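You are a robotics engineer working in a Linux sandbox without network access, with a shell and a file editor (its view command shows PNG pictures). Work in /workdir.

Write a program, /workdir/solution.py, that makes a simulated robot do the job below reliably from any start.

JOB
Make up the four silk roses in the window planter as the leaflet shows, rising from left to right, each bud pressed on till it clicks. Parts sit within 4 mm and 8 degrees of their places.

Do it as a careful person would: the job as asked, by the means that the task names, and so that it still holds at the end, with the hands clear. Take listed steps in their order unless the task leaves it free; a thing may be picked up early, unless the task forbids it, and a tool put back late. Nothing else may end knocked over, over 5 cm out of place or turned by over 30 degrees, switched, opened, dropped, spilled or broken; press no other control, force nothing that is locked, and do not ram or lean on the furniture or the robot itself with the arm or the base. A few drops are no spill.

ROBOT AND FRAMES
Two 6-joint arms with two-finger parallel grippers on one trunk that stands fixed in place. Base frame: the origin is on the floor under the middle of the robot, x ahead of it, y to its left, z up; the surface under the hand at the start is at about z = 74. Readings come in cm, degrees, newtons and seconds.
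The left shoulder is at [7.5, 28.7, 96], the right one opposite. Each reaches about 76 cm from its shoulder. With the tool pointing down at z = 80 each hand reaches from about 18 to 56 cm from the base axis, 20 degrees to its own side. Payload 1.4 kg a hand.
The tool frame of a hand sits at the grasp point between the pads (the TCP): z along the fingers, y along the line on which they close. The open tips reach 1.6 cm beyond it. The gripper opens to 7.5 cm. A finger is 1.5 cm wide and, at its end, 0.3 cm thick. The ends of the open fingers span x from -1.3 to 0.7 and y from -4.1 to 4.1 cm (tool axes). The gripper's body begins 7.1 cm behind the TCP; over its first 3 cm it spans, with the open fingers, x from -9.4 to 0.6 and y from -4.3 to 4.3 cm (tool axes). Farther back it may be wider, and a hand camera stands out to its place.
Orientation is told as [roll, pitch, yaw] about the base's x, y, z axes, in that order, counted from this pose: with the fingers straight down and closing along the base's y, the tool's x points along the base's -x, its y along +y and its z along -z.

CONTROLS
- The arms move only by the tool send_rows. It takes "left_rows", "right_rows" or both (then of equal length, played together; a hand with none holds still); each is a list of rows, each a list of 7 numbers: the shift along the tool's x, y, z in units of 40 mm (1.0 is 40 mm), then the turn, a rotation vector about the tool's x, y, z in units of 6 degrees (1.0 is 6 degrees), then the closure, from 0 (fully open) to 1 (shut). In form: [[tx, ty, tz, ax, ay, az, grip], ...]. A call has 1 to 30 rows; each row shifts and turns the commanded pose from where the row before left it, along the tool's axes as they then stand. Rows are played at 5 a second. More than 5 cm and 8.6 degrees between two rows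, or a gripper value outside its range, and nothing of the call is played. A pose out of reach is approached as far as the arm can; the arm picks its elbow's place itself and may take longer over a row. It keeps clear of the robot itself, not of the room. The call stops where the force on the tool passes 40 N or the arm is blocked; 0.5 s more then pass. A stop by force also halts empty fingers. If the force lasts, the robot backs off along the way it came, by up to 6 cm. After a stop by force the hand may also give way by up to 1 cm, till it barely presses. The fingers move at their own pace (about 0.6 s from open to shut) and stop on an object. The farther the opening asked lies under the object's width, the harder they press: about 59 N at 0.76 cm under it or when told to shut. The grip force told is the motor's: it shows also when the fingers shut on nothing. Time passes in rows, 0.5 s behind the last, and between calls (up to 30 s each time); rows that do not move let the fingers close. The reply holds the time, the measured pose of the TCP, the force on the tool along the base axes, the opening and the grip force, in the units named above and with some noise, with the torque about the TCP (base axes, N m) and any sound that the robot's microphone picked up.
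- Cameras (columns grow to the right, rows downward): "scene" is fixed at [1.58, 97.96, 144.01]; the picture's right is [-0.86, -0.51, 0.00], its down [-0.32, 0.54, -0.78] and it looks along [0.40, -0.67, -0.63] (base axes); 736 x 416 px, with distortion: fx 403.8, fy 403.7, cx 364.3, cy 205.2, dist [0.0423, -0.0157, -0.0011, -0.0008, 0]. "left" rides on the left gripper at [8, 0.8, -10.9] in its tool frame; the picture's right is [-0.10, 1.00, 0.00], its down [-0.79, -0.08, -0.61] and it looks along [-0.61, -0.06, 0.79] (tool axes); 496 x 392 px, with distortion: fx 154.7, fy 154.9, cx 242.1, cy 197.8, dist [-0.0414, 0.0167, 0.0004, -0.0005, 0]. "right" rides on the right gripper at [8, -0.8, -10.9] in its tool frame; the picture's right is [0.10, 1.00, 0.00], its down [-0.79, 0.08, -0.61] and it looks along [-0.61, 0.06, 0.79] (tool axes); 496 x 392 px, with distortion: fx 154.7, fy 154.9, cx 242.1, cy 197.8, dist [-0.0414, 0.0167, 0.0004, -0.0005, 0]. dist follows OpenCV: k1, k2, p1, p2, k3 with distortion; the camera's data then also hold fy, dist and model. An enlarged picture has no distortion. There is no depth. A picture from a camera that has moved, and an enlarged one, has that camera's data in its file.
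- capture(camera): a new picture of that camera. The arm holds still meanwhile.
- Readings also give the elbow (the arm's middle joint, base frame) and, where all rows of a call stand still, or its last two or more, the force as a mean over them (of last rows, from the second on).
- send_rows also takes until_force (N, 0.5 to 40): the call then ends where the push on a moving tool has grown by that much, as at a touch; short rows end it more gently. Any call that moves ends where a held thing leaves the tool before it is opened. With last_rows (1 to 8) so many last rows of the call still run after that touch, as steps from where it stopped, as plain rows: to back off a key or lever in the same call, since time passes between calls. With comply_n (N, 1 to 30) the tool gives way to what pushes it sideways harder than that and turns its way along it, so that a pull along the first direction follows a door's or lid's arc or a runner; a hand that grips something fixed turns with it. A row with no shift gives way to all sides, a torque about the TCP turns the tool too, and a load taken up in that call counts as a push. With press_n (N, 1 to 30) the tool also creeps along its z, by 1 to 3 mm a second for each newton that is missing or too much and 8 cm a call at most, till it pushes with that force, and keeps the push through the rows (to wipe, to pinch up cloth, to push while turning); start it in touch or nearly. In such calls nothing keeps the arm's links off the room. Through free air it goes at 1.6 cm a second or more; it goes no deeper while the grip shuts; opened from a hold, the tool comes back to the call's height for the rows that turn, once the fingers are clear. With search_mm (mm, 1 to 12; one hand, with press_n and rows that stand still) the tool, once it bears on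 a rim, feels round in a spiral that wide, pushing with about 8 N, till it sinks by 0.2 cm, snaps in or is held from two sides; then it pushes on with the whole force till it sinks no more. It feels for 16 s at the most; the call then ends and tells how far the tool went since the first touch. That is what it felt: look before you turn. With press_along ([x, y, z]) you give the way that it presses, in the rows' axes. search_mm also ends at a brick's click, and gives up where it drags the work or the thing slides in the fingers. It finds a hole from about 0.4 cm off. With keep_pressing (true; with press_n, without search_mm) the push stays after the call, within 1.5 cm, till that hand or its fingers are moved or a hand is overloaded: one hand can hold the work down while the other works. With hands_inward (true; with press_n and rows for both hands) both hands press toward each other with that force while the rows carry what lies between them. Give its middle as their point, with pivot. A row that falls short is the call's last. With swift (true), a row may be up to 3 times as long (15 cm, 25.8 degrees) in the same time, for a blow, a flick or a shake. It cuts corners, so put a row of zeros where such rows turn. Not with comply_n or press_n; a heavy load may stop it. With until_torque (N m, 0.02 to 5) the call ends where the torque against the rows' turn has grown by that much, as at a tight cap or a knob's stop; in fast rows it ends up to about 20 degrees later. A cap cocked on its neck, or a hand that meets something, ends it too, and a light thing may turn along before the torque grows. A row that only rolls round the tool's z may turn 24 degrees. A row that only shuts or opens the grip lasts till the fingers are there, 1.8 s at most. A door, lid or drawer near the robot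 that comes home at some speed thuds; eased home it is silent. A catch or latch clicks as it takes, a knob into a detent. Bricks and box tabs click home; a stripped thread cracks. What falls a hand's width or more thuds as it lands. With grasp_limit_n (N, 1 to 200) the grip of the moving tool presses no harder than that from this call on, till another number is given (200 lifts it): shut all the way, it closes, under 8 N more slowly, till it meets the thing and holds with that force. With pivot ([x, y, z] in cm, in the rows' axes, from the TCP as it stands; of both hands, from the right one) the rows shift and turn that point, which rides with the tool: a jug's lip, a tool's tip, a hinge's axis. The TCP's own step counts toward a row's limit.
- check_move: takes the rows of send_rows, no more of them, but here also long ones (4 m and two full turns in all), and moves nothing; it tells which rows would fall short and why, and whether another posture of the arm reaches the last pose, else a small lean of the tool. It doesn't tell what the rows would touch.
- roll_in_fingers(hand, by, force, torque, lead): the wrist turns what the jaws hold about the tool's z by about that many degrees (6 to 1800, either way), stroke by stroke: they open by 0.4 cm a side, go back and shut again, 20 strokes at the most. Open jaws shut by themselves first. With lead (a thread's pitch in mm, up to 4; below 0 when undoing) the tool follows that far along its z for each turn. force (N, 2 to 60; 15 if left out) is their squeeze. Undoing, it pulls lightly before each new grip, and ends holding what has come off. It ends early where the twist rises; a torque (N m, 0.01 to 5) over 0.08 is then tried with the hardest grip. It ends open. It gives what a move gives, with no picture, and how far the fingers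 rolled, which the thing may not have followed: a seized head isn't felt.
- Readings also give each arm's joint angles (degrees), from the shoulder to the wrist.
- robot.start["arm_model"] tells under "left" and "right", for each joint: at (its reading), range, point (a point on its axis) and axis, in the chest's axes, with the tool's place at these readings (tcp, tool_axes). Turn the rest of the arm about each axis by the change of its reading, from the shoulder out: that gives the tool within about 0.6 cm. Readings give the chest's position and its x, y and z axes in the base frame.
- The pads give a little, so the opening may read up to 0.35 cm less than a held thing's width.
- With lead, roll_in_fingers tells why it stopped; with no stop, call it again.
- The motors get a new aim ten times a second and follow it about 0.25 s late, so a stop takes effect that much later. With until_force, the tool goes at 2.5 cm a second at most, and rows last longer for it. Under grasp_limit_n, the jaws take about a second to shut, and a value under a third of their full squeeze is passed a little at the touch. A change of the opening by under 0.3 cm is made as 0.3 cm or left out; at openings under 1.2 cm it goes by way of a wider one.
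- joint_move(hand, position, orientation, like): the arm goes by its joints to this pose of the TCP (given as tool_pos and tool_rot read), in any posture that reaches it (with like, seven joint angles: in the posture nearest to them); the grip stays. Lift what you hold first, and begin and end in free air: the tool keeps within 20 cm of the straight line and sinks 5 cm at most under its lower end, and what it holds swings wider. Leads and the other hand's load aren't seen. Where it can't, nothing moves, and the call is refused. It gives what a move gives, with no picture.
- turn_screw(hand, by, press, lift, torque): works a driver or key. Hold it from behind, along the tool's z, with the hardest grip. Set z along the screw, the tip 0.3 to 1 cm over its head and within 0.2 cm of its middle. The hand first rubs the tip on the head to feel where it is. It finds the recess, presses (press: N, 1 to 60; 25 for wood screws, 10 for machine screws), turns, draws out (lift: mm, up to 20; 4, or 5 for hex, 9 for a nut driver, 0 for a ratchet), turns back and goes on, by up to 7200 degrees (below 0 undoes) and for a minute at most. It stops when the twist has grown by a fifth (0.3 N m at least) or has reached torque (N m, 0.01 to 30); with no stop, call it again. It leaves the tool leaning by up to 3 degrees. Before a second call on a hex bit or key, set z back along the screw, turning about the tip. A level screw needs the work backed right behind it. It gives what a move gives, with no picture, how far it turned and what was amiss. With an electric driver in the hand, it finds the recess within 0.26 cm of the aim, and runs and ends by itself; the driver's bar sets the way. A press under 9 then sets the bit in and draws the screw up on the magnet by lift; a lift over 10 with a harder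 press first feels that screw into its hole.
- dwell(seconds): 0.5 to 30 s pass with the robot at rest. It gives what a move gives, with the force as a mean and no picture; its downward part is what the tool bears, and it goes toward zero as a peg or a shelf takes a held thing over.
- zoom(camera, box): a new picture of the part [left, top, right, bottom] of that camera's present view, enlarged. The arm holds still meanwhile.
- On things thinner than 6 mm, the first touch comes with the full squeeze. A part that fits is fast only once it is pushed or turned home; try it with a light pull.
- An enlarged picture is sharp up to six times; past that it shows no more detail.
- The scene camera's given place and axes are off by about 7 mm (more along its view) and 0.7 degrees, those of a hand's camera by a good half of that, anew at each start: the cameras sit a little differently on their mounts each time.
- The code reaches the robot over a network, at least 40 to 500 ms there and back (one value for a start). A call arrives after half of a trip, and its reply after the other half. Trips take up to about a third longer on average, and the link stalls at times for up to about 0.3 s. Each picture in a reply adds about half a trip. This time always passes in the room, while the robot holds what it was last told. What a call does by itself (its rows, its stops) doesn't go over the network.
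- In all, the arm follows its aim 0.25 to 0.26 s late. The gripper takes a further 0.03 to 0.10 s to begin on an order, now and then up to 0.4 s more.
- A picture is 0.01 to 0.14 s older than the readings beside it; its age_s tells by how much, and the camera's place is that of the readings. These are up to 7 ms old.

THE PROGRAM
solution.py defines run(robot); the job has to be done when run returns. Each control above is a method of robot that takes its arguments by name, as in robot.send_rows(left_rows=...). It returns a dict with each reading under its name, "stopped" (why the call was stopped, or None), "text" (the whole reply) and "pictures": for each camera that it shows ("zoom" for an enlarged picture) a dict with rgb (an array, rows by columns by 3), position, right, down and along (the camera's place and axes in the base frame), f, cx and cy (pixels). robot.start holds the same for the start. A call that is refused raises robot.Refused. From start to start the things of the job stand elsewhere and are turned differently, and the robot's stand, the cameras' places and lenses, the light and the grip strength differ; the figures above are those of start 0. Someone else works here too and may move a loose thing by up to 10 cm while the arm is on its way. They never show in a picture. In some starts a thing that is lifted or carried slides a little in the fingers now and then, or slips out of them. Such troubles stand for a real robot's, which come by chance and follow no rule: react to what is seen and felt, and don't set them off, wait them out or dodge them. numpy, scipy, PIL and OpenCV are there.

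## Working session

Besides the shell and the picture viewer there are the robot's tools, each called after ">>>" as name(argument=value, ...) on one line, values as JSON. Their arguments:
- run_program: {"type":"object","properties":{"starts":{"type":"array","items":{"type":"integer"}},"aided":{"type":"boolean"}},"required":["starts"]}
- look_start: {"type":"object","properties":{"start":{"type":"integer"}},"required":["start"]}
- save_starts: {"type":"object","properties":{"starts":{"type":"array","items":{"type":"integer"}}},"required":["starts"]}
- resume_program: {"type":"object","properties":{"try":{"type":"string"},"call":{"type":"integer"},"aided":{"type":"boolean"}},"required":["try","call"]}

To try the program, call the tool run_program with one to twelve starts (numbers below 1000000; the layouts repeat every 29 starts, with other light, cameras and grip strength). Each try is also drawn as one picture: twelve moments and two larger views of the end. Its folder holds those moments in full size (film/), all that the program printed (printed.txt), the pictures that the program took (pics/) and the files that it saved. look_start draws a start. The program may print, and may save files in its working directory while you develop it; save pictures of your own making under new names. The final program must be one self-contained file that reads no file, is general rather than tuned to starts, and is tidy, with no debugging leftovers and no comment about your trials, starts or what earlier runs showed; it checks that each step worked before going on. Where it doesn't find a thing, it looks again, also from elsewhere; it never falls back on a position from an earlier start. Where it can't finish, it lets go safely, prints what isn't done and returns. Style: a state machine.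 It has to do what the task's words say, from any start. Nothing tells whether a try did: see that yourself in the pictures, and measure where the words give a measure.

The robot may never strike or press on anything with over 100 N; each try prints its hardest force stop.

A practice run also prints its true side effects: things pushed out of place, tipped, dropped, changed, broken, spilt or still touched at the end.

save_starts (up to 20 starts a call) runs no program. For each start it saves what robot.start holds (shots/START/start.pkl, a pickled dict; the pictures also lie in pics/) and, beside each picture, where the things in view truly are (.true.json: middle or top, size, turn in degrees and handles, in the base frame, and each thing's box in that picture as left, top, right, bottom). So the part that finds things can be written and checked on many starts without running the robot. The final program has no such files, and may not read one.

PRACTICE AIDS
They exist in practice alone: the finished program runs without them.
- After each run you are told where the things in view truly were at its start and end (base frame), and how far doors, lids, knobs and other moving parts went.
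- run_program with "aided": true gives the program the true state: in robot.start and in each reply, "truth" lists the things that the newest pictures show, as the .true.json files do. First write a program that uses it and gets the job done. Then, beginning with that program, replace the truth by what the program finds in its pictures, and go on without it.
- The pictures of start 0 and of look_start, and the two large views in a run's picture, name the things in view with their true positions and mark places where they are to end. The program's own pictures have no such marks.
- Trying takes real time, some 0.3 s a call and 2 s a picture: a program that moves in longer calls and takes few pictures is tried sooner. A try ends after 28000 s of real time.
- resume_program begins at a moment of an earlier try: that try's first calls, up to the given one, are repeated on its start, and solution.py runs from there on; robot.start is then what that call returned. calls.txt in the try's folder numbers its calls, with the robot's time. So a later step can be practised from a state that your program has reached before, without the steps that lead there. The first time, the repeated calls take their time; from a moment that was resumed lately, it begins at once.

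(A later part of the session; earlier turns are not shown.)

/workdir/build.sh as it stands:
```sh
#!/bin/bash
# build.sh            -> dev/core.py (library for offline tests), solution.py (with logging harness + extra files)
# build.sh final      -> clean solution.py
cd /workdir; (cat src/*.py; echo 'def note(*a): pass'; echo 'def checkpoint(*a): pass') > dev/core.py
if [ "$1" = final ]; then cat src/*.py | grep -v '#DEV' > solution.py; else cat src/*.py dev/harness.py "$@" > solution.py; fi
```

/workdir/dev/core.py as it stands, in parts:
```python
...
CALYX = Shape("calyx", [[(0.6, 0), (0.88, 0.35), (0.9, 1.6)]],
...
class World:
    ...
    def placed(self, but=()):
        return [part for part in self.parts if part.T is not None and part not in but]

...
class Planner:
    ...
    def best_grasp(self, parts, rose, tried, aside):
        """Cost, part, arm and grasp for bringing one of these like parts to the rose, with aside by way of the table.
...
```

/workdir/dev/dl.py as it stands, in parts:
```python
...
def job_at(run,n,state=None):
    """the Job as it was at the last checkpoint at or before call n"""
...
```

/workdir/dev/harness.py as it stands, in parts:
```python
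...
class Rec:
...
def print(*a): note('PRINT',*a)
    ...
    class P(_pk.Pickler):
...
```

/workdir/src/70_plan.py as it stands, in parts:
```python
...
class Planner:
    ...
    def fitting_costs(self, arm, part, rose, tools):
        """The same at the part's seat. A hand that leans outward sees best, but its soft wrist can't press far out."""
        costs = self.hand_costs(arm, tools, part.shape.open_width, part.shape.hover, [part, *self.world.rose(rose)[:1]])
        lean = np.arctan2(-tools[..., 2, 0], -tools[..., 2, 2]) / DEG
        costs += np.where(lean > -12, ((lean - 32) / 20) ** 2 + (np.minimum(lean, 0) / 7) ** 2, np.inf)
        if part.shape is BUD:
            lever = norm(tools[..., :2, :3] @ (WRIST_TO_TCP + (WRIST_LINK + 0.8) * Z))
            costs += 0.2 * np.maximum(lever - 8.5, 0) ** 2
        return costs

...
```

```bash
cd /workdir; cat src/00_head.py src/25_shapes.py; cat dev/dl.py
```

```text
"""Makes up the planter of four silk roses with two arms.

The robot first calibrates its arms from its own pictures and maps the table. A state machine
then takes the parts in the leaflet's order (stems, sprigs, calyxes, petal rings, buds), sets each
in its place by sight and touch, and checks it before it goes on. Parts that lie the wrong way up,
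or out of reach of the hand that fits them, are first set down and taken anew.

Lengths are in cm and angles in radians; poses are 4 x 4 matrices in the base frame.
"""
import copy
import functools
import itertools
from dataclasses import dataclass, replace
from enum import Enum, auto

import cv2
import numpy as np
from scipy import ndimage
from scipy.spatial import cKDTree
from scipy.spatial.transform import Rotation

# ---------------------------------------------------------------------------------------------
# The kit's parts. Each has its origin at the middle of its foot and z along its hole.
# ---------------------------------------------------------------------------------------------

@dataclass
class Piece:
    """A convex piece of a thing, its colour, and how far its true outline may be from this one."""
    points: np.ndarray
    colour: int
    roughness: float


def above(pieces, height):
    """What shows of an upright thing's pieces above a height."""
    return [Piece(np.maximum(piece.points, [-np.inf, -np.inf, height]), piece.colour, piece.roughness)
            for piece in pieces if piece.points[:, 2].max() > height + 0.1]


def leaf(heading, root, tip, width, arch, peak):
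    """A blade from root to tip (each radius and height), as two convex halves."""
    s = np.linspace(0, 1, 11)[:, None]
    root, tip = np.array([root[0], 0, root[1]]), np.array([tip[0], 0, tip[1]])
    face = np.cross(unit(tip - root), Y)
    rib = root + s * (tip - root) + arch * 4 * s * (1 - s) * face
    half = (width / 2 * np.sin(np.pi * s ** peak) + 0.02) * Y
    blade = np.stack([rib - half, rib - 0.04 * face, rib + half], 1) @ about(2, heading).T
    return [blade[:6].reshape(-1, 3), blade[5:].reshape(-1, 3)]


class Shape:
    """A turned body (convex profiles of radius and height) with any leaves set evenly round it."""

    def __init__(self, name, profiles, grip_width, grip_heights, depth, gap=1.5, grip_force=25, roughness=0.035,
                 lying=90, leaves=0, **blade):
        self.name, self.roughness, self.leaves = name, roughness, leaves
        self.grip_width, self.grip_force = grip_width, grip_force
        self.grip_heights = grip_heights                            # where it may be gripped, each with its cost
        self.open_width = grip_width + 1.6
        self.depth = depth               # how far its foot goes past the stem's tip or the socket's rim
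        self.hover = depth + gap         # how high over its seat it is lined up
        self.lying = about(1, lying * DEG)                          # its attitude when laid on its side
        self.body = [lathe(profile) for profile in profiles]
        self.blades = [half for k in range(leaves) for half in leaf(2 * np.pi * (k / leaves + 0.25), **blade)]
        self.radii, self.heights = np.concatenate(profiles).T
        self.height = self.heights.max()
        self.middle = self.height / 2 * Z
        rings = [(self.radius_at(z), z) for z in np.linspace(0, self.height, int(self.height / 0.35) + 1)]
        self.core = np.concatenate([lathe([(r, z)], int(r * 14) + 3) for r, z in rings])
        self.skin = np.concatenate([self.core, *self.blades])
        self.extent = norm(self.skin - self.middle).max()
        ribs = [half[7::9] for half in self.blades]
        self.marrow = np.concatenate([thinned(self.core * 0.95 + 0.05 * self.middle, 24), *ribs, *ribs])
        around = self.core + 0.7 * unit(self.core - np.clip(self.core, 0.8 * Z, (self.height - 0.8) * Z))
        self.halo = thinned(around[cKDTree(self.skin).query(around)[0] > 0.5], 24)

    def radius_at(self, z):
        return np.interp(z, self.heights, self.radii)

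    def pieces(self, colour, T=np.eye(4)):
        return ([Piece(transform(T, points), colour, self.roughness) for points in self.body]
                + [Piece(transform(T, points), colour, 0.07) for points in self.blades])

    def attitudes(self):
        """Rotations that cover every way in which it can lie."""
        step = np.pi / np.ceil(np.pi / min(1.3 / self.extent, 18 * DEG))
        spins = np.arange(0, 2 * np.pi / self.leaves, step) if self.leaves else [0]
        angles = [(heading, tilt, spin) for tilt in np.arange(0, np.pi + 0.01, step) for spin in spins
                  for heading in np.linspace(0, 2 * np.pi, int(2 * np.pi * abs(np.sin(tilt)) / step) + 2)[:-1]]
        return Rotation.from_euler("ZYZ", angles).as_matrix()


SPIKE = 7.2                              # a stem's thin end, from its collar to its tip


def stem_shape(name, length):
    collar = length - SPIKE
    return Shape(name, [[(0.25, 0), (0.395, 0.2), (0.395, collar - 0.6)],
                        [(0.395, collar - 0.6), (0.59, collar - 0.2), (0.59, collar)],
                        [(0.215, collar), (0.215, length - 0.2), (0.15, length - 0.06), (0.03, length)]],
                 grip_width=0.43, grip_heights={length - 3.0: 0, length - 5.0: 0.7}, depth=3.6)


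STEMS = [stem_shape(f"{name} stem", 13.2 + 2 * i) for i, name in enumerate(("short", "middle", "tall", "tallest"))]
SPRIG = Shape("leaf sprig", [[(0.54, 0), (0.54, 4.0)]], grip_width=1.08, grip_heights={3.1: 0, 2.4: 0.7}, depth=7.4,
              lying=103, leaves=2, root=(0.46, 0.48), tip=(4.2, 2.01), width=2.14, arch=0.265, peak=0.93)
CALYX = Shape("calyx", [[(0.6, 0), (0.88, 0.35), (0.9, 1.6)]],
              grip_width=3.3, grip_heights={1.25: 0, 0.5: 6}, depth=3.4, grip_force=15,
              lying=89, leaves=5, root=(0.9, 1.39), tip=(1.8, 1.17), width=0.55, arch=0.04, peak=0.65)
RING = Shape("petal ring", [[(0.95, 0), (2.03, 0.6), (2.56, 1.1), (2.8, 2.15), (2.57, 2.39)]],
             grip_width=5.6, grip_heights={2.0: 0, 1.4: 6}, depth=1.8, grip_force=12, roughness=0.1)
BUD = Shape("bud", [[(0.82, 0), (1.18, 0.6), (1.37, 1.1), (1.57, 2.2), (1.54, 3.46), (1.37, 3.59)]],
            grip_width=3.1, grip_heights={2.8: 0}, depth=1.1, gap=3.8, grip_force=50, roughness=0.06)
ROSE_COLOURS = [YELLOW, PINK, RED, VIOLET]                          # from left to right
COLOUR_NAMES = {GREEN: "", YELLOW: "yellow ", PINK: "pink ", RED: "red ", VIOLET: "violet "}

PLANTER_HALF = np.array([16.0, 4.0])
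SOCKETS = np.array([[x, 0.0, 5.0] for x in (-12, -4, 4, 12)])       # from left to right
SOCKET_RIMS = [Piece(lathe([(0.9, -0.14), (0.9, 0)]) + socket, YELLOW, 0.04) for socket in SOCKETS]
MOSS = corners([-16.5, -4.5, 4.0], [16.5, 4.5, 5.3])
LEAF_HEADING = 50 * DEG                                             # a sprig's turn against the planter
RACK_HALF = np.array([9.0, 3.0])
RACK_HOLES = np.array([[x, 0.0, 0.8] for x in (-6.75, -2.25, 2.25, 6.75)])
TRAY_HALVES = np.array([(13.2, 2.6), (12.3, 2.6), (10.9, 3.05)])
PLANTER_HEIGHT, RACK_HEIGHT, TRAY_HEIGHT, PIN_HEIGHT = 5.0, 3.5, 1.2, 1.1


# ---------------------------------------------------------------------------------------------
# Fitting a thing's outline to pictures
# ---------------------------------------------------------------------------------------------

def outline(view, pieces, T):
    """Points on the visible outline of the pieces at T, their outward normals in the picture, and their piece."""
    placed = [transform(T, piece.points) for piece in pieces]
    points, normals, owners = [np.zeros((0, 3))], [np.zeros((0, 2))], [np.zeros(0, int)]
    for index, piece in enumerate(placed):
        pixels = view.project(piece)
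        if view.depth(piece).min() < 2 or (pixels.max(0) < 0).any() or (pixels.min(0) > view.size).any():
            continue
        hull = cv2.convexHull(pixels.astype(np.float32), returnPoints=False).ravel()
        if min(cv2.minAreaRect(pixels[hull].astype(np.float32))[1]) < 3 and pieces[index].roughness > 0.05:
            continue                     # a blade hardly shows edge on
        following = np.r_[hull[1:], hull[0]]
        edges = pixels[following] - pixels[hull]
        ends = np.cumsum(norm(edges))
        along = np.arange(1.0, ends[-1], 3.0)
        edge = np.searchsorted(ends, along)
        back = ((ends[edge] - along) / norm(edges)[edge])[:, None]
        points.append(piece[hull[edge]] * back + piece[following[edge]] * (1 - back))
        normals.append(edges[edge, ::-1] * [1, -1])
        owners.append(np.full(len(edge), index))
    points, normals, owners = map(np.concatenate, (points, normals, owners))
    pixels, normals = view.project(points), unit(normals)
    beyond = pixels + 2.5 * normals
    seen = view.contains(pixels, 4) & (view.lookup(view.silhouette(placed), beyond, 0) == 0)
    for spots in (beyond, pixels - 2.5 * normals):
        seen &= view.lookup(view.labels, spots, HIDDEN) != HIDDEN
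    return points[seen], normals[seen], owners[seen]


def edge_offsets(view, pixels, normals, colours, reach):
    """How far out along each normal its colour ends (pixels), and whether it does so within reach."""
    steps = np.arange(-reach - 4, reach + 5)
    labels = view.lookup(view.labels, pixels[:, None] + normals[:, None] * steps[:, None], HIDDEN)
    own = labels == colours[:, None]
    inside, outside = np.cumsum(own, 1), np.cumsum(~own & (labels != HIDDEN), 1)
    places = steps[3:-3] + 0.5
    clarity = np.minimum(inside[:, 3:-3] - inside[:, :-6], outside[:, 6:] - outside[:, 3:-3])
    best = (clarity - 1.5 * abs(places) / (reach + 2)).argmax(1)
    fine = places[best, None] + np.arange(-4, 4.1, 0.5)
    spots = (pixels[:, None] + normals[:, None] * fine[..., None]).astype(np.float32)
    profile = cv2.remap(view.rgb, spots[..., 0], spots[..., 1], cv2.INTER_LINEAR, borderMode=cv2.BORDER_REPLICATE)
    change = ndimage.gaussian_filter1d(profile.astype(float), 1.2, axis=1, order=1, mode="nearest")
    slope = (change * unit(change[:, 5:13].sum(1, keepdims=True))).sum(-1)
    weight = np.maximum(slope - 0.6 * slope.max(1, keepdims=True), 0) + 1e-9
    return (fine * weight).sum(1) / weight.sum(1), clarity[np.arange(len(best)), best] >= 2


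@dataclass
class Fit:
    T: np.ndarray
    found: np.ndarray                    # for each view, the length of outline that lies on an edge
    sought: np.ndarray                   # for each view, the length of outline in sight
    doubt: float                         # how far off its place may still be

    @property
    def agreement(self):
        return self.found.sum() / (self.sought.sum() + 0.5)

    @property
    def merit(self):
        return self.found.sum() * self.agreement ** 3


def fit_outline(pieces, T, views, spread, slack=0.6, steps=7, blur=0.03):
    """Moves pose T till the pieces' outline lies on edges in the views, sought up to slack away.

    spread tells how far T may be off: three turns about its own axes, then three shifts along the base's.
    blur tells how well the views agree with each other.
    """
    pivot = np.concatenate([piece.points for piece in pieces]).mean(0)
    colours, roughness = np.array([(piece.colour, piece.roughness) for piece in pieces]).T
    start, prior = T, np.diag(np.asarray(spread, float) ** -2)
    for step in range(steps):
        search = max(slack * 0.7 ** step, 0.1)
        centre, R = transform(T, pivot), T[:3, :3]
        H = prior.copy()
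        g = -prior @ np.r_[rotvec(start[:3, :3].T @ R), centre - transform(start, pivot)]
        lengths = np.zeros((2, len(views)))
        for k, view in enumerate(views):
            points, normals, owners = outline(view, pieces, T)
            if len(points) < 5:
                continue
            pixels = view.project(points)
            outward = np.c_[normals, -(normals * (pixels - view.centre)).sum(1) / view.f] @ view.T[:3, :3].T
            pixel, outward = view.depth(points) / view.f / norm(outward), unit(outward)
            noise = np.sqrt(roughness[owners] ** 2 + (0.5 * pixel) ** 2 + blur ** 2)
            reach = int(max(search, 2 * noise.max()) / np.median(pixel)) + 1
            offsets, found = edge_offsets(view, pixels, normals, colours[owners], reach)
            gaps = offsets * pixel
            weight = found / noise ** 2 / (1 + (gaps / np.maximum(2 * noise, search / 2)) ** 2) ** 2
            weight *= min(1.0, 20 / len(points))
            J = np.c_[np.cross(points - centre, outward) @ R, outward]
            H += J.T @ (J * weight[:, None])
            g += J.T @ (weight * gaps)
            lengths[:, k] = 3 * (pixel * found / (1 + (gaps / noise / 2) ** 4)).sum(), 3 * pixel.sum()
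        move = np.linalg.solve(H, g)
        R = R @ rot(move[:3])
        T = pose(R, centre + move[3:] - R @ pivot)
    return Fit(T, *lengths, np.sqrt(np.linalg.eigvalsh(np.linalg.inv(H)[3:, 3:])[-1]))


def locate(pieces, T, view, turns=(1e-4, 1e-4, 1e-4), reach=1.6):
    """Fits the pieces to one view, after trying all shifts up to reach across the line of sight."""
    points, normals, owners = outline(view, pieces, T)
    if len(points) > 5:
        points, normals, owners = (values[::len(values) // 150 + 1] for values in (points, normals, owners))
        colours, roughness = np.array([(piece.colour, piece.roughness) for piece in pieces])[owners].T
        shifts = lattice([-reach, -reach, 0], [reach, reach, 0], 0.1) @ swing(Z, points.mean(0) - view.eye).T
        pixels = view.project(points + shifts[:, None])
        band = normals * ((0.1 + roughness) * view.f / view.depth(points))[:, None]
        inner, outer = (view.lookup(view.labels, pixels + side * band, HIDDEN) for side in (-1, 1))
        scores = ((inner == colours) & (outer != colours) & (outer != HIDDEN)).mean(1)
        T = shifted(T, shifts[(scores - 0.08 * (norm(shifts) / reach) ** 2).argmax()])
    return fit_outline(pieces, T, [view], [*turns, 0.15, 0.15, 0.15], slack=0.4)


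def measure(pieces, T, views, spread):
    """The pose of the pieces, as placed in the first view and turned in all; None if a view doesn't show them."""
    middle = np.concatenate([piece.points for piece in pieces]).mean(0)
    views = [copy.copy(view) for view in views]
    for view in views:
        fit = locate(pieces, T, view, spread[:3])
        note(' see', fit, transform(fit.T - T, middle))  #DEV
        if fit.agreement < 0.4:
            return None
        if view is views[0]:
            T = shifted(T, transform(fit.T - T, middle))
        else:
            view.eye = view.eye - transform(fit.T - T, middle)
    fit = fit_outline(pieces, T, views, spread, slack=0.5)
    note(' measure', fit)  #DEV
    return fit.T


def offset_between(pieces, views, others, other_views):
    """How much farther than thought the other pieces lie from the first, or None if that can't be seen.

    Both are found in each picture, so that an error in its camera's place drops out.
    """
    directions, offsets = [], []
    middle = np.concatenate([piece.points for piece in others]).mean(0)
    for view, other_view in zip(views, other_views):
        fits = locate(pieces, np.eye(4), view), locate(others, np.eye(4), other_view)
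        note(' pair', *fits, fits[0].T[:3, 3], fits[1].T[:3, 3], 'sight', middle - view.eye)  #DEV
        if any(fit.agreement < 0.4 for fit in fits):
            return None
        level = unit(np.cross(middle - view.eye, Z))
        for direction in (level, 0.35 * np.cross(level, unit(middle - view.eye))):
            directions.append(direction)
            offsets.append(direction @ (fits[1].T - fits[0].T)[:3, 3])
    offset = np.linalg.lstsq(directions, offsets, rcond=None)[0]
    note(' offset', offset, 'res', norm(directions @ offset - offsets))  #DEV
    return offset if norm(directions @ offset - offsets) < 0.15 else None


from core import *
import pickle,sys,time,json,glob
sys.path.insert(0,'..');from mont import mont
np.set_printoptions(precision=2,suppress=True,linewidth=220)
def records(run):
    out=[]
    with open(f'/workdir/runs/{run}/rec.pkl','rb') as f:
        while True:
            try: out.append(pickle.load(f))
            except Exception: return out
def rq(r,h): return joints_for(h,pose(Rotation.from_euler('xyz',r[h+'_tool_rot'],degrees=True).as_matrix()@TOOL_DOWN,r[h+'_tool_pos']))
def load(run,cal=True,models=None):
    if models is None:
        models={h:ArmModel(h) for h in SHOULDER}
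        if cal:
            for h,(e,w,*f) in pickle.load(open(f'/workdir/dev/cal/{"L" if cal==2 else ""}{run}.pkl','rb')).items():
                models[h].set_errors(e);models[h].white=w
                if f: models[h].fingers=f[0]
    V=[]
    for n,(name,kw,r) in enumerate(records(run)):
        if 'left_tool_pos' in r: last=r
        if name=='zoom':
            h=kw['camera'];o='left' if h=='right' else 'right'
            v=View(models[h],r['pictures']['zoom'],last[h+'_gripper_width'],(models[o],rq(last,o),last[o+'_gripper_width']));v.n=n;v.box=kw['box'];V.append(v)
    return models,V
def truth(s):
    seen={}
    for f in sorted(glob.glob(f'/workdir/shots/{s%29}/pics/*.true.json')):
        for t in json.load(open(f))['things']: seen[(t['name'],tuple(t['centre']))]=t
    return [seen[k] for k in sorted(seen)]
def tri(obs):
    A=np.zeros((3,3));b=np.zeros(3)
    for v,p in obs:
        d=v.rays(p);M=np.eye(3)-np.outer(d,d);A+=M;b+=M@v.eye
    x=np.linalg.solve(A,b);return x,np.array([norm(np.cross(x-v.eye,v.rays(p))) for v,p in obs])
def plane_view(v,o,ex,ey,w,h,s=60,grid=True):
    """warp picture onto plane o+a*ex+b*ey, a in w, b in h (b up)"""
    a,b=np.meshgrid(np.arange(w[0],w[1],1/s),np.arange(h[1],h[0],-1/s))
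    px=v.project(o+a[...,None]*ex+b[...,None]*ey).astype(np.float32)
    im=cv2.remap(v.rgb[...,::-1].copy(),px[...,0],px[...,1],cv2.INTER_CUBIC);im=(255*(im/255.)**.7).astype(np.uint8)
    if grid:
        for x in np.arange(np.ceil(w[0]),w[1]):
            im[::3,int(round((x-w[0])*s))]=(255,255,0);cv2.putText(im,f'{x:.0f}',(int((x-w[0])*s)+2,10),0,.35,(0,0,255))
        for y in np.arange(np.floor(h[1]),h[0],-1):
            im[int(round((h[1]-y)*s)),::3]=(255,255,0);cv2.putText(im,f'{y:.0f}',(0,int((h[1]-y)*s)-2),0,.35,(0,0,255))
    return im
def draw(v,pieces,T,c=None,r=None,size=200,col=(0,0,255)):
    P=transform(T,np.concatenate([p.points for p in pieces]))
    c=(P.min(0)+P.max(0))/2 if c is None else c
    r=r or norm(P-c).max()*1.2
    s=size/2/(r*v.f/max(v.depth(c),1));p=v.project(c);up=unit(v.project(c+0.3*Z+0.02*X)-p);R=np.array([[-up[1],up[0]],[-up[0],-up[1]]])*s
    A=np.c_[R,size/2-R@p]
    src=v.rgb[...,::-1].copy();src[v.labels==HIDDEN,0]=np.minimum(src[v.labels==HIDDEN,0],215)+40
    im=cv2.warpAffine(src,A,(size,size),flags=cv2.INTER_CUBIC);im=(255*(im/255.)**.75).astype(np.uint8)
    pts=outline(v,pieces,T)[0]
    for q in v.project(pts)@A[:,:2].T+A[:,2]:
        x,y=np.rint(q).astype(int)
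        if 0<=x<size and 0<=y<size: im[y,x]=col if pieces[0].colour not in(RED,PINK) else (255,255,0)
    return im
def text(im,t,y=10): cv2.putText(im,t,(2,y),0,.38,(255,0,0));return im
def true_pose(t,shape):
    return pose(about(2,t['yaw']*DEG),np.array(t['centre'])-shape.middle)
def aims(run):
    """per send_rows call: (n, side, aim joint rows, q after, reply, kw)"""
    R=records(run);r=R[0][2];T={h:forward(h,rq(r,h)) for h in SHOULDER};out=[]
    for n,(name,kw,r) in enumerate(R):
        if name!='send_rows': continue
        for h in SHOULDER:
            A=[]
            for row in kw.get(h+'_rows',[]):
                row=np.array(row);T[h]=T[h]@pose(rot(row[3:6]*6*DEG),row[:3]*4);A.append(joints_for(h,T[h]))
            if A: out.append((n,h,np.array(A),rq(r,h),r,kw))
    return out
def job_at(run,n,state=None):
    """the Job as it was at the last checkpoint at or before call n"""
    import core
    g=dict(core.__dict__);src=open('/workdir/dev/harness.py').read();exec(src,g)
    f=open(f'/workdir/runs/{run}/states.pkl','rb');hit=None
    while True:
        try: r=pickle.load(f)
        except EOFError: break
        if r[0]<=n and state in (None,r[1]): hit=r
    return g['_thaw'](hit[2],None)
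def views_of(run,job):
    n0=pickle.load(open(f'/workdir/runs/{run}/states.pkl','rb'))[0]
    return {v.n+n0:v for v in load(run,models={a.side:a.model for a in job.arms})[1]}
_RC={}
def view_at(run,n,job):
    if run not in _RC: _RC.clear();_RC[run]=records(run)
    R=_RC[run];n-=pickle.load(open(f'/workdir/runs/{run}/states.pkl','rb'))[0]
    models={a.side:a.model for a in job.arms};name,kw,r=R[n];last=next(x[2] for x in R[n::-1] if 'left_tool_pos' in x[2])
    h=kw['camera'];o='left' if h=='right' else 'right'
    return View(models[h],r['pictures']['zoom'],last[h+'_gripper_width'],(models[o],rq(last,o),last[o+'_gripper_width']))
def threads(run,kinds):
    L=open(f'/workdir/runs/{run}/log.txt').read().split('\n');out=[]
    for i,l in enumerate(L):
        if l.startswith('choose'): kind=l.split('[')[0].split()[-1]
        if l.startswith('== THREAD') and kind in kinds:
            j=i+1;T=[]
            while not L[j].startswith(('==','END')): T.append(L[j]);j+=1
            out.append((int(l.split()[3]),any('caught' in x for x in T)))
    return out
def recs(run):
    if run not in _RC: _RC.clear();_RC[run]=records(run)
    return _RC[run]
def last_views(run,n,job,k=2):
    R=recs(run);n0=pickle.load(open(f'/workdir/runs/{run}/states.pkl','rb'))[0]
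    return [view_at(run,i,job) for i in [i for i in range(max(n-12,n0+1),n+1) if R[i-n0][0]=='zoom'][-k:]]
def loud(d='/tmp/o'):
    import core,os
    exec(open('/workdir/dev/harness.py').read().split('_G={};')[0],core.__dict__);core._G={'log':sys.stdout}
    os.makedirs(d,exist_ok=True);os.chdir(d)
def sheet(files,cols=1,out='/workdir/pics/m.png'):
    I=[cv2.imread(f) for f in files];w=max(i.shape[1] for i in I);I=[np.pad(i,((0,0),(0,w-i.shape[1]),(0,0))) for i in I];I+=[I[0]*0]*(-len(I)%cols)
    cv2.imwrite(out,np.vstack([np.hstack(I[i:i+cols]) for i in range(0,len(I),cols)]))
```

```bash
cd /workdir; cat src/50_world.py
```

```text
# ---------------------------------------------------------------------------------------------
# The map of the table
# ---------------------------------------------------------------------------------------------

class Block:
    """A box, from low to high in the frame T, whose edges may be rounded."""
    rounding = 0  #DEV

    def __init__(self, T, low, high, rounding=0.0):
        self.T, self.low, self.high, self.rounding = T, np.array(low, float), np.array(high, float), rounding
        self.corners = transform(T, corners(low, high))

    def distance(self, points):
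        local = transform(inverse(self.T), points)
        beyond = np.maximum(local - self.high, self.low - local) + self.rounding
        return norm(np.maximum(beyond, 0)) + np.minimum(beyond.max(-1), 0) - self.rounding

    def crossed(self, starts, ends):
        """Whether the lines from starts to ends pass through it."""
        starts, ends = transform(inverse(self.T), starts), transform(inverse(self.T), ends)
        a, b = ((side - starts) / (ends - starts + 1e-9) for side in (self.low, self.high))
        return np.maximum(np.minimum(a, b).max(-1), 0) < np.minimum(np.maximum(a, b).min(-1), 1)


@dataclass(eq=False)
class Part:
    shape: Shape
    colour: int
    T: np.ndarray = None                 # None while it is lost or in a hand
    rose: int = None                     # which rose it is part of, once it sits there

    def __str__(self):
        return COLOUR_NAMES[self.colour] + self.shape.name

    @property
    def middle(self):
        return transform(self.T, self.shape.middle)

    def pieces(self):
        return self.shape.pieces(self.colour)

    def like(self, other):
        return (self.shape, self.colour) == (other.shape, other.colour)


STANDING = [1e-4, 1e-4, 0.3, 0.6, 0.6, 0.3]                        # spreads for fit_outline
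ON_TABLE = [1e-4, 1e-4, 0.05, 0.6, 0.6, 0.05]
LEANING = [1.5 * DEG, 1.5 * DEG, 1e-4, 0.5, 0.5, 0.15]
ANYHOW = [0.4, 0.4, 0.4, 0.6, 0.6, 0.6]
RESTARTS = [about(axis, angle * DEG) for angle in (180, 90, -90, 30, -30, 180) for axis in range(3)]
# The robot's deck, which overhangs the table's edge, its mast and the columns under its shoulders.
DECK = Block(np.eye(4), [-20, -42.4, 79.5], [15.5, 42.4, 85])
DECK_SHADE = Block(np.eye(4), [-20, -43.6, 80], [16.7, 43.6, 86.2])  # all that it hides, with its trim
ROBOT_BLOCKS = [DECK, Block(np.eye(4), [-12, -6, 0], [4, 6, 200]),
                *(Block(pose(np.eye(3), top), [-5.6, -5.6, -20], [5.6, 5.6, 5.6], 5.6) for top in SHOULDER.values())]


def colour_share(labels, colour):
    """For labels (views by places), how far the views agree that each place has the colour."""
    yes = (labels == colour).sum(0)
    no = ((labels == PLAIN) | (labels == WOOD) & (colour != WOOD)).sum(0)
    return yes / (yes + 1.5 * no + 0.8) * (yes > 1)


def plan_view(views, z, cell, low=WORK_LOW, high=WORK_HIGH):
    """A grid over the table at height z, and each view's labels on it."""
    x, y = np.meshgrid(*(np.arange(a, b, cell) for a, b in zip(low, high)), indexing="ij")
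    grid = np.stack([x, y, np.full(x.shape, z)], -1)
    labels = np.full((len(views), *x.shape), HIDDEN, np.uint8)
    for view, own in zip(views, labels):
        to_camera = view.T[:3, :3].T @ np.array([cell * Y, cell * X, grid[0, 0] - view.eye]).T
        warped = cv2.warpPerspective(view.labels, view.K @ to_camera, x.shape[::-1], borderValue=HIDDEN,
                                     flags=cv2.INTER_NEAREST | cv2.WARP_INVERSE_MAP)
        depth = x * view.T[0, 2] + y * view.T[1, 2] + view.depth(z * Z)
        np.copyto(own, warped, where=(depth > 2) & (depth < 62))
    return grid, labels


def match_figure(share, grid, centres, half):
    """Finds rectangles of these half sizes and centres, in a row from left to right, in a plan view.

    Returns how well they stand out and their pose on the table.
    """
    cell = norm(grid[1, 0] - grid[0, 0])
    steps = np.arange(-int(15 / cell), int(15 / cell) + 1) * cell
    offsets = np.stack(np.meshgrid(steps, steps, indexing="ij"), -1)
    best = -1, None
    for R in about(2, np.arange(-150, -29, 2) * DEG):
        beyond = np.min([np.maximum(*(abs(offsets @ R[:2, :2] - centre) - half).T).T for centre in centres], 0)
        inside, border = np.clip(0.5 - beyond / cell, 0, 1), (beyond > 0) & (beyond < 1.2)
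        kernel = (inside / inside.sum() - 0.6 * border / border.sum()).astype(np.float32)
        scores = cv2.filter2D(share.astype(np.float32) ** 2, -1, kernel, borderType=cv2.BORDER_REPLICATE)
        if scores.max() > best[0]:
            best = scores.max(), pose(R, [*grid.reshape(-1, 3)[scores.argmax(), :2], TABLE_Z])
    return best


def best_views(views, point, count):
    """Views that show the point large, from directions that differ."""
    views = [view for view in views if view.label_at(point) != HIDDEN]
    merit = np.array([view.f ** 0.5 / norm(point - view.eye) for view in views])
    chosen = []
    while len(chosen) < min(count, len(views)):
        chosen.append(views[merit.argmax()])
        merit[merit.argmax()] = -1
        merit *= [min(0.3 + angle_between(view.eye - point, chosen[-1].eye - point), 1) for view in views]
    return chosen


def views_of(views, ends):
    """The best views of either end of a long thing."""
    return list(dict.fromkeys(view for end in ends for view in best_views(views, end, 4)))


def guess_poses(shape, anchors, share, grid):
    """A few unlike poses, each with its score, in which the shape just fills the places that have its colour."""
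    cell, origin = norm(grid[1, 0, 0] - grid[0, 0, 0]), grid[0, 0, 0]
    turns, anchor = shape.attitudes(), shape.body[0].mean(0)
    strides = np.array(share.strides) // share.itemsize
    inside, outside = (np.rint((points - anchor) @ turns.swapaxes(1, 2) / cell).astype(int) @ strides
                       for points in (shape.marrow, shape.halo))
    scores = np.array([share.take(inside + index, mode="clip").mean(1)
                       - share.take(outside + index, mode="clip").mean(1) / 2
                       for index in np.rint((anchors - origin) / cell).astype(int) @ strides])
    lowest = anchors[:, 2:] + (turns[:, 2] @ (shape.skin - anchor).T).min(1) - TABLE_Z
    scores *= (lowest > -0.6) & (lowest < PLANTER_HEIGHT + 0.5)
    poses, scores, guesses = pose(turns, anchors[scores.argmax(0)] - turns @ anchor), scores.max(0), []
    for kind in (turns[:, 2, 2] > 0.999, turns[:, 2, 2] < -0.999, True, True, True):
        best = (scores * kind).argmax()
        guesses.append((scores[best], shape, poses[best]))
        scores = scores * (angle_between(turns[:, :, 2], turns[best, :, 2]) > 35 * DEG)
    return guesses


class World:
    """Where things are."""

    def __init__(self):
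        self.parts = [Part(shape, GREEN) for shape in STEMS + [SPRIG] * 4 + [CALYX] * 4]
        self.parts += [Part(shape, colour) for shape in (RING, BUD) for colour in ROSE_COLOURS]
        self.planter = self.rack = self.leaflet = self.table = None
        self.planter_sure, self.trays = False, []

    @property
    def mapped(self):
        return bool(self.planter and self.rack and self.leaflet)

    def placed(self, but=()):
        return [part for part in self.parts if part.T is not None and part not in but]

    def rose(self, index):
        """The parts that sit on this rose, from the stem up."""
        return [part for part in self.parts if part.rose == index]

    def mouth(self, index, shape):
        """Where such a part goes in or on the rose: the rim of its socket, or the tip of its stem."""
        height = 0 if shape in STEMS else STEMS[index].height - STEMS[index].depth
        return self.planter.T @ pose(np.eye(3), SOCKETS[index] + height * Z)

    def perch(self, part):
        """The rose on which a loose part hangs, if any."""
        return next((index for index in range(4) if norm((part.T - self.mouth(index, part.shape))[:2, 3]) < 1
                     and part.T[2, 2] > 0.9), None)

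    def loose_like(self, pattern, index):
        """The loose parts of the pattern's kind that this rose may get: one that hangs on it, else those on no rose."""
        parts = [part for part in self.placed() if part.like(pattern) and part.rose is None]
        return ([part for part in parts if self.perch(part) == index]
                or [part for part in parts if self.perch(part) is None])

    def set_planter(self, T):
        for part in self.placed():
            if part.rose is not None:
                part.T = T @ inverse(self.planter.T) @ part.T
        self.planter = Block(T, [*-PLANTER_HALF, 0], [*PLANTER_HALF, PLANTER_HEIGHT])
        self.planter_sure = True

    def ground(self, points):
        """The height of the planter, the rack or else the table under the points."""
        feet = points * [1, 1, 0] + (TABLE_Z + 1) * Z
        return TABLE_Z + sum((block.distance(feet) < 0) * block.high[2] for block in (self.planter, self.rack))

    def clearance(self, points, but=(), lift=0.0, far=8.0, table=True):
        """How far the points stay from the table and all that is on it, up to far, as they come down by lift."""
        flat = points.reshape(-1, 3)
        gaps = np.minimum(flat[:, 2] - TABLE_Z * table, far)
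        for block in (self.planter, self.rack, self.leaflet, *self.trays, *ROBOT_BLOCKS):
            near = ((flat > block.corners.min(0) - far) & (flat < block.corners.max(0) + far)).all(1)
            gaps[near] = np.minimum(gaps[near], block.distance(flat[near]))
        if skins := [transform(part.T, part.shape.skin) for part in self.placed(but)]:
            swept = np.concatenate(skins) - np.arange(0, lift + 0.1, 0.6)[:, None, None] * Z
            tree = cKDTree(swept.reshape(-1, 3), balanced_tree=False)
            gaps = np.minimum(gaps, tree.query(flat, eps=0.03, distance_upper_bound=far)[0])
        return gaps.reshape(points.shape[:-1])

    def clean(self, view, points, colours, but=(), around=1.0):
        """The view without what hides the points, or has one of the colours and lies behind them."""
        middle = points.mean(0)
        sight, size = middle - view.eye, norm(points - middle).max()
        ends = points + 0.5 * unit(view.eye - points)
        ends[:, 2] = np.maximum(ends[:, 2], self.ground(middle)) + 0.3
        cover = [block.corners for block in (self.planter, self.rack, *self.trays) if block.crossed(view.eye, ends).any()]
        cover += [DECK_SHADE.corners] if DECK_SHADE.crossed(view.eye, points).any() else []
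        behind = [(YELLOW, transform(self.planter.T, rim.points)) for rim in SOCKET_RIMS]
        for part in self.placed(but):
            line = part.middle - view.eye
            if angle_between(line, sight) < part.shape.extent / norm(line) + (size + around) / norm(sight):
                pieces = [transform(part.T, piece.points) for piece in part.pieces()]
                cover += pieces if norm(line) < norm(sight) else []
                behind += [(part.colour, piece) for piece in pieces]
        view = view.without_moss(transform(self.planter.T, MOSS)).without(cover)
        for colour in set(colours):
            view.hide([piece for own, piece in behind if own == colour], spare=list(set(colours) - {colour}))
        return view

    def find_room(self):
        """The table surely reaches over all that lies between the things on it."""
        feet = [block.corners[::2] for block in (self.planter, self.rack, *self.trays)]
        hull = cv2.convexHull(np.vstack(feet + [part.middle for part in self.placed()])[:, :2].astype(np.float32))
        spots = lattice([*WORK_LOW, TABLE_Z], [*WORK_HIGH, TABLE_Z], 1.5)
        self.table = spots[[cv2.pointPolygonTest(hull, spot[:2], True) > 1.5 for spot in spots]]

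    def free_spots(self, part, count):
        """Bare places on the table, first those that both arms reach well."""
        room = self.clearance(self.table + Z, [part], far=9.0, table=False)
        reach = np.max([norm((self.table - shoulder)[:, :2]) for shoulder in SHOULDER.values()], 0)
        merit, spots = room - 0.25 * np.maximum(reach - 46, 0), []
        for _ in range(count):
            spots.append(self.table[merit.argmax()])
            merit = merit - np.maximum(9 - norm(self.table - spots[-1]), 0)
        return spots

    def find_leaflet(self, spots):
        """The leaflet leans back by 30 degrees; most spots that the pictures share lie on its print."""
        spots = spots[(spots[:, 2] > TABLE_Z + 2) & (spots[:, 0] > 45)] - TABLE_Z * Z
        best = 0
        for R in about(2, np.arange(-45, 45, 0.5) * DEG) @ about(1, 30 * DEG):
            local = spots @ R
            depth = np.median(local[:, 0])
            flat = abs(local[:, 0] - depth) < 0.5
            if flat.sum() > max(best, 40):
                best, across = flat.sum(), local[flat, 1]
                across = max((across[abs(across - y) < 21] for y in np.median(across) + np.arange(-15, 16)), key=len)
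                right, left = np.percentile(across, [0.5, 99.5])
                half = max(left - right, 82 - (left - right)) / 2
                foot = R @ [depth, (left + right) / 2, depth * np.tan(30 * DEG)] + TABLE_Z * Z
                self.leaflet = Block(pose(R, foot), [-0.2, -half, -1], [8, half, 35])

    def find_rack(self, views):
        """Finds the rack by the row of stems in it."""
        layers = [plan_view(views, TABLE_Z + z, 0.25) for z in (4.5, 5.5, 6.5, 8, 10)]
        share = np.mean([colour_share(labels, GREEN) for _, labels in layers], 0)
        score, T = match_figure(share, layers[0][0], RACK_HOLES[:, :2], 0.3)
        if score > 0.08:
            self.rack = Block(T, [*-RACK_HALF, 0], [*RACK_HALF, RACK_HEIGHT])

    def find_trays(self, views):
        grid, labels = plan_view(views, TABLE_Z + TRAY_HEIGHT, 0.3)
        share, self.trays = colour_share(labels, WOOD), []
        for half in TRAY_HALVES:
            for block in (self.rack, *self.trays):
                share[block.distance(grid) < 0.4] = 0
            score, T = match_figure(share, grid, [0], half)
            if score > 0.3:
                near = views_of(views, transform(T, [-9 * X, 9 * X]))
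                boxes = [([*-size, 0], [*size, TRAY_HEIGHT]) for size in TRAY_HALVES]
                fit, box = max(((fit_outline([Piece(corners(*box), WOOD, 0.06)], T, near, ON_TABLE, slack=1.0), box)
                                for box in boxes), key=lambda pair: pair[0].merit)
                self.trays.append(Block(fit.T, *box))

    def find_planter(self, views):
        """Finds the planter by its four brass sockets."""
        grid, labels = plan_view(views, TABLE_Z + PLANTER_HEIGHT, 0.3)
        brass = colour_share(np.where(labels == GREEN, PLAIN, labels), YELLOW)
        _, T = match_figure(brass, grid, SOCKETS[:, :2], 0.85)
        near = [view.with_brass() for view in views_of(views, transform(T, SOCKETS[::3]))]
        fit = fit_outline(SOCKET_RIMS, T, near, STANDING, slack=0.8)
        note('planter', fit, fit.T[:3, 3])  #DEV
        if fit.agreement > 0.45:
            self.set_planter(fit.T)

    def confirm_planter(self, view):
        """Puts the planter's place in doubt if the view shows that its sockets aren't there."""
        view = self.clean(view, transform(self.planter.T, SOCKETS), []).with_brass()
        fit = locate(SOCKET_RIMS, self.planter.T, view, reach=0.8)
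        note('planter there', fit)  #DEV
        if fit.sought[0] > 6 and fit.agreement < 0.2 and view.f > 7 * norm(self.planter.T[:3, 3] - view.eye):
            self.planter_sure = False
        return self.planter_sure

    def find_stems(self, views, lost):
        """Finds which of the lost stems stands in which hole of the rack."""
        fits = []
        holes = transform(self.rack.T, RACK_HOLES)
        for k, hole in enumerate(holes):
            if all(norm(part.T[:3, 3] - hole) > 1.5 for part in self.placed()):
                line = hole + np.outer([4, 12, 19], Z)
                others = [lathe([(0.6, 0), (0.7, STEMS[-1].height)]) + other for other in np.delete(holes, k, 0)]
                near = [self.clean(view, line, [GREEN]).without(others) for view in best_views(views, line[1], 6)]
                fits.append([fit_outline(above(stem.pieces(), RACK_HEIGHT), pose(np.eye(3), hole), near, LEANING)
                             for stem in lost])
        order = max(itertools.permutations(fits, len(lost)), default=[],
                    key=lambda rows: sum(row[k].merit for k, row in enumerate(rows)))
        for k, row in enumerate(order):
            if row[k].agreement > 0.35:
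                lost[k].T = row[k].T

    def find_parts(self, views, parts, least=0.6):
        """Looks in the views for these lost parts, of whose outline at least this share has to show."""
        if stems := [part for part in parts if part.shape in STEMS]:
            self.find_stems(views, stems)
        for colour in (GREEN, *ROSE_COLOURS):
            lost = [part for part in parts if part.T is None and part.colour == colour]
            for spot in self.unexplained(views, colour) if lost else ():
                while lost and self.recognise(views, spot, lost, least):
                    lost = [part for part in lost if part.T is None]

    def unexplained(self, views, colour):
        """Places where the views agree on the colour, though nothing known lies there."""
        known = [transform(part.T, piece.points) for part in self.placed() for piece in part.pieces()]
        known += [DECK_SHADE.corners, *(transform(self.planter.T, rim.points) for rim in SOCKET_RIMS)]
        high = [view.without_moss(transform(self.planter.T, MOSS)).without(known) for view in views]
        low = [view.without([self.planter.corners, self.rack.corners]) for view in high]
        share = 0
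        for height in (0.5, 1.1, 2.0, 3.0, 4.2, 5.7, 7.0):
            grid, labels = plan_view(high if height > RACK_HEIGHT else low, TABLE_Z + height, 0.35)
            borne = (self.leaflet.distance(grid) > 0.8) & (abs(TABLE_Z + height - 1.7 - self.ground(grid)) < 1.5)
            share = np.maximum(share, colour_share(labels, colour) * borne)
        share = ndimage.gaussian_filter(share, 0.7)
        peaks = (share > 0.42) & (share == ndimage.maximum_filter(share, 13))
        spots = []
        for spot in grid[peaks][np.argsort(-share[peaks])]:
            if all(norm(spot - other) > 2.5 for other in spots):
                spots.append(spot)
        return spots[:24]

    def recognise(self, views, spot, lost, least):
        """Tries the lost parts (all of one colour) in every attitude near the spot, and places the best."""
        colour, cell = lost[0].colour, 0.3
        shapes = list(dict.fromkeys(part.shape for part in lost))
        foot = np.r_[spot[:2], self.ground(spot) + 0.6]
        views = [view for view in views if not any(block.crossed(view.eye, foot) for block in (self.planter, DECK_SHADE))]
        views = [self.clean(view, np.array([foot + 3 * Z, foot + 8 * Z]), [colour], around=4)
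                 for view in best_views(views, foot + 2 * Z, 9)]
        extent = max(shape.extent for shape in shapes)
        low, high = spot[:2] - 1.5 * extent - 2.5, spot[:2] + 1.5 * extent + 2.5
        bold = [view.thickened(colour, 0.18 * view.f / view.depth(foot)) for view in views]
        layers = [plan_view(bold, TABLE_Z + z, cell, low, high) for z in np.arange(-0.6, 2 * extent + 6, cell)]
        grid = np.stack([places for places, _ in layers], 2)
        share = ndimage.gaussian_filter(np.stack([colour_share(labels, colour) for _, labels in layers], 2), 0.5)
        near = share * (norm(grid[..., :2] - spot[:2]) < 2.5)
        solid = grid[near > max(0.4, 0.8 * near.max())]
        if len(solid) < 3:
            return False
        guesses = [guess for shape in shapes for guess in guess_poses(shape, thinned(solid, 90), share, grid)]
        enough = max(0.25, 0.8 * max(score for score, _, _ in guesses))
        fits = [(self.fit_loose(shape, colour, T, views[:5]), shape) for score, shape, T in guesses if score > enough]
        for count, turn in enumerate(RESTARTS if fits else ()):
            fit, shape = max(fits, key=lambda pair: pair[0].merit)
            fits.append((self.fit_loose(shape, colour, fit.T @ turned(turn, shape.middle), views[:5]), shape))
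            if fit.agreement > 0.8 and count >= (8 if shape is BUD else 1):
                break
        fits and note('best', *[(s.name, f, transform(f.T, s.middle), self.clearance(transform(f.T, s.skin)).min()) for f, s in [max(fits, key=lambda pair: pair[0].merit)]][0])  #DEV
        fits = [(fit, shape) for fit, shape in fits if fit.agreement > least and fit.doubt < 0.15
                and (fit.found > 0.6 * fit.sought).sum() > 1
                and abs(self.clearance(transform(fit.T, shape.skin)).min()) < 0.7]
        if fits:
            fit, shape = max(fits, key=lambda pair: pair[0].merit)
            part = next(part for part in lost if part.shape is shape)
            part.T = fit.T
            note('found', part, part.middle, angle_between(part.T[:3, 2], Z) / DEG, fit)  #DEV
        return bool(fits)

    def fit_loose(self, shape, colour, T, views, but=()):
        """Fits a part that lies about; one that is nearly on end is taken to stand if it fits as well so."""
        views = [self.clean(view, transform(T, shape.marrow), [colour], but) for view in views]
        fit = fit_outline(shape.pieces(colour), T, views, ANYHOW, slack=min(0.2 * shape.extent, 0.8), steps=9)
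        if shape not in STEMS and (fit.T[2, 2] > 0.97 if shape.leaves else abs(fit.T[2, 2]) > 0.7):
            R = swing(fit.T[:3, 2], np.sign(fit.T[2, 2]) * Z) @ fit.T[:3, :3]
            upright = pose(R, transform(fit.T, shape.middle) - R @ shape.middle)
            standing = fit_outline(shape.pieces(colour), upright, views, STANDING, slack=0.35, steps=5)
            if standing.agreement > fit.agreement - (0.06 if shape.leaves else 0.2):
                return standing
        return fit

    def confirm(self, part, view):
        """Measures a loose part's pose anew, or forgets it if the view shows that the part isn't there."""
        view = self.clean(view, transform(part.T, part.shape.marrow), [part.colour], [part])
        tilt = 0.12 if abs(part.T[2, 2]) < 0.99 else 1.5 * DEG
        fit = fit_outline(part.pieces(), part.T, [view], [tilt, tilt, 0.2, 0.3, 0.3, 0.17], slack=0.7)
        note('confirm', fit, transform(fit.T, part.shape.middle) - part.middle)  #DEV
        shown = fit.found[0] > (0.5 if part.shape in STEMS else 0.68) * fit.sought[0] - 1
        part.T = fit.T if shown and norm(transform(fit.T - part.T, part.shape.middle)) < 0.7 else None
        return part.T is not None

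    def rose_offset(self, index, part, T, views):
        """How far the rose is from its place on the map, if the part is at T; None if the views don't tell."""
        rose = [own for own in self.rose(index) if own is not part]
        pieces = above(part.shape.pieces(part.colour, T), TABLE_Z + PLANTER_HEIGHT)
        base = [piece for own in rose for piece in own.shape.pieces(own.colour, own.T)]
        mouth = self.mouth(index, part.shape)[:3, 3]
        part_views = [self.clean(view, transform(T, part.shape.marrow), [part.colour], [part]) for view in views]
        if rose:
            base = above(base, mouth[2] - SPIKE - 0.7)
            views = [self.clean(view, np.array([mouth, mouth - SPIKE * Z]), [own.colour for own in rose], [part, *rose])
                     for view in views]
        else:
            base = [replace(SOCKET_RIMS[index], points=transform(self.planter.T, SOCKET_RIMS[index].points))]
            views = [self.clean(view, mouth[None], [], [part]).with_brass() for view in views]
        views = [view.without([piece.points for piece in pieces]) for view in views]
        return offset_between(pieces, part_views, base, views)

    def twist(self, index, part, views):
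        """How far a leafy part on this rose is turned from its place on the map; zero if the views don't tell."""
        skin, half = transform(part.T, part.shape.skin), np.pi / part.shape.leaves
        views = [self.clean(view, skin, [GREEN], [part, self.rose(index)[0]]) for view in views]
        trials = [[locate(part.pieces(), T, view, (0.01, 0.01, 0.15), reach=0.8) for view in views]
                  for T in part.T @ spun(np.arange(-half, half, 10 * DEG))]
        fit = max(max(trials, key=lambda fits: sum(fit.merit for fit in fits)), key=lambda fit: fit.merit)
        note('twist', fit, rotvec(fit.T[:3, :3] @ part.T[:3, :3].T)[2] / DEG, np.array([sum(f.merit for f in fits) for fits in trials]).round())  #DEV
        return rotvec(fit.T[:3, :3] @ part.T[:3, :3].T)[2] if fit.merit > 5 else 0.0
```

```bash
cd /workdir; python - <<'E'
import sys;sys.path.insert(0,'dev');from ed import *
sub(70,"costs += 0.2 * np.maximum(lever - 8.5, 0) ** 2","costs += 0.6 * np.maximum(lever - 10.5, 0) ** 2")
E
./build.sh; cd dev; cat t_inv2.py; cat t_smoke.py; diff src_017/70_plan.py ../src/70_plan.py | grep -n -i -A3 -B3 lever
```

```text
from dl import *
j=job_at('017_start8',500,'CHOOSE');W,P=j.world,j.planner
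p=[p for p in W.placed() if p.shape.name=='calyx' and p.rose is None][0];sh=p.shape
spot=W.free_spots(p,1)[0]
print('up',P.grasp_costs(p,pose(about(0,np.pi),spot+1.6*Z),[p]).min((0,1)).reshape(4,40)[:,np.r_[34:40,0:7]].round(0))
for a in (99,95,91,87):
    C=[]
    for R in SPINS[::3,:3,:3]@about(1,a*DEG)@about(2,18*DEG):
        T=pose(R,spot-R@sh.middle*[1,1,0]-(sh.skin@R[2]).min()*Z);C.append(P.grasp_costs(p,T,[p]).min((0,1)))
    print(a,np.min(C,0).reshape(4,40)[:,np.r_[34:40,0:7]].round(0))
from dl import *
import core
core.note=lambda *a:print('   ',*[f'<{x.agreement:.2f} {x.merit:.1f}>' if isinstance(x,Fit) else x for x in a])
class Fake:
    class Refused(Exception): pass
    def __init__(s,job,R,n): s.job=job;s.R=R;s.n=n;s.T={a.side:forward(a.side,a.aim) for a in job.arms};s.k={h:n for h in SHOULDER}
    def send_rows(s,**kw):
        r={'stopped':None,'text':'','heard':'click' if s.job.state.name=='PRESS' else None}
        for a in s.job.arms:
            h=a.side
            for row in np.array(kw.get(h+'_rows',[])): s.T[h]=s.T[h]@pose(rot(row[3:6]*6*DEG),row[:3]*4)
            r[h+'_tool_pos']=s.T[h][:3,3];r[h+'_tool_rot']=Rotation.from_matrix(s.T[h][:3,:3]@TOOL_DOWN).as_euler('xyz',degrees=True);r[h+'_ft_force']=[0,0,0];r[h+'_gripper_width']=s.job.part.shape.grip_width
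        return r
    def zoom(s,camera,box):
        s.k[camera]=next(i for i in range(s.k[camera]+1,len(s.R)) if s.R[i][0]=='zoom' and s.R[i][1]['camera']==camera);return s.R[s.k[camera]][2]
run=sys.argv[1];R=recs(run);L=[l.split() for l in open(f'../runs/{run}/log.txt') if l.startswith('==')]
for st,fn in [('CHOOSE',0),('PICK',0),('CARRY',0),('AIM',0),('THREAD',0),('PRESS',0),('RELEASE','straighten'),('RELEASE',0),('CHECK',0),('SET_DOWN',0),('RECOVER',0)]:
    c=[int(l[3]) for l in L if l[1]==st]
    for n in (c[0],c[-3 if len(c)>2 else -1]):
        job=job_at(run,n,st);job.early=False
        if fn=='straighten' and job.part.shape is not BUD: continue
        f=Fake(job,R,n);job.robot=f
        for a in job.arms: a.robot=f
        try: print(st,n,getattr(job,fn or st.lower())())
        except Trouble as t: print(st,n,'trouble',t)
32->         strained = 8 * DEG / slack[usable] + (4 * DEG / slack[usable]) ** 2
33->         costs[usable] = strained + (tools[:, 2, 1] / 0.35) ** 2 + 2 * unseen + tight
34-173c174
35:<             costs += np.interp(lever, [11.5, 15], [0, 6])
36----
37:>             costs += 0.6 * np.maximum(lever - 10.5, 0) ** 2
38-195a197
39->         own, count = np.nan_to_num(grasps_of(shape)[1], posinf=1e3), len(seat_spins(shape))
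40-197,200c199,203
```

```bash
cd /workdir; python - <<'E'
import sys;sys.path.insert(0,'dev');from ed import *
sub(70,"costs += 0.6 * np.maximum(lever - 10.5, 0) ** 2","costs += 0.6 * np.maximum(lever - 11, 0) ** 2")
E
./build.sh; cd dev; cat > t_45.py <<'E'
from dl import *
j=job_at('021_start45',453,'CHOOSE');W,P=j.world,j.planner
for p in W.placed():
    if p.shape.name=='calyx' and p.rose is None:
        t=time.time();print(p.middle,p.T[:3,2], p.shape is CALYX)
        if p.T[2,2]<0:
            r=P.best_grasp([p],j.rose,[],False);print(r[0],r[2].side,(p.T@r[3])[:3],time.time()-t)
E
(timeout 500 python t_45.py > /tmp/t45.txt 2>&1 &) ; timeout 550 python t_smoke.py 016_start2 2>&1 | grep -v '^    ' | tail -30; cat /tmp/t45.txt
```

```text
CHOOSE 83 State.PICK
CHOOSE 711 State.PICK
PICK 83 trouble the short stem is no longer where it was
PICK 679 trouble the pink bud is no longer where it was
CARRY 94 State.AIM
CARRY 691 State.AIM
AIM 98 State.THREAD
AIM 695 State.THREAD
THREAD 101 State.RELEASE
THREAD 698 State.PRESS
PRESS 667 State.STRAIGHTEN
PRESS 700 State.STRAIGHTEN
RELEASE 706 State.RELEASE
RELEASE 105 State.CHECK
RELEASE 706 State.CHECK
CHECK 108 State.CHOOSE
CHECK 709 State.CHOOSE
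SET_DOWN 498 State.CHOOSE
SET_DOWN 498 State.CHOOSE
RECOVER 297 State.CHECK
RECOVER 448 State.CHOOSE
```

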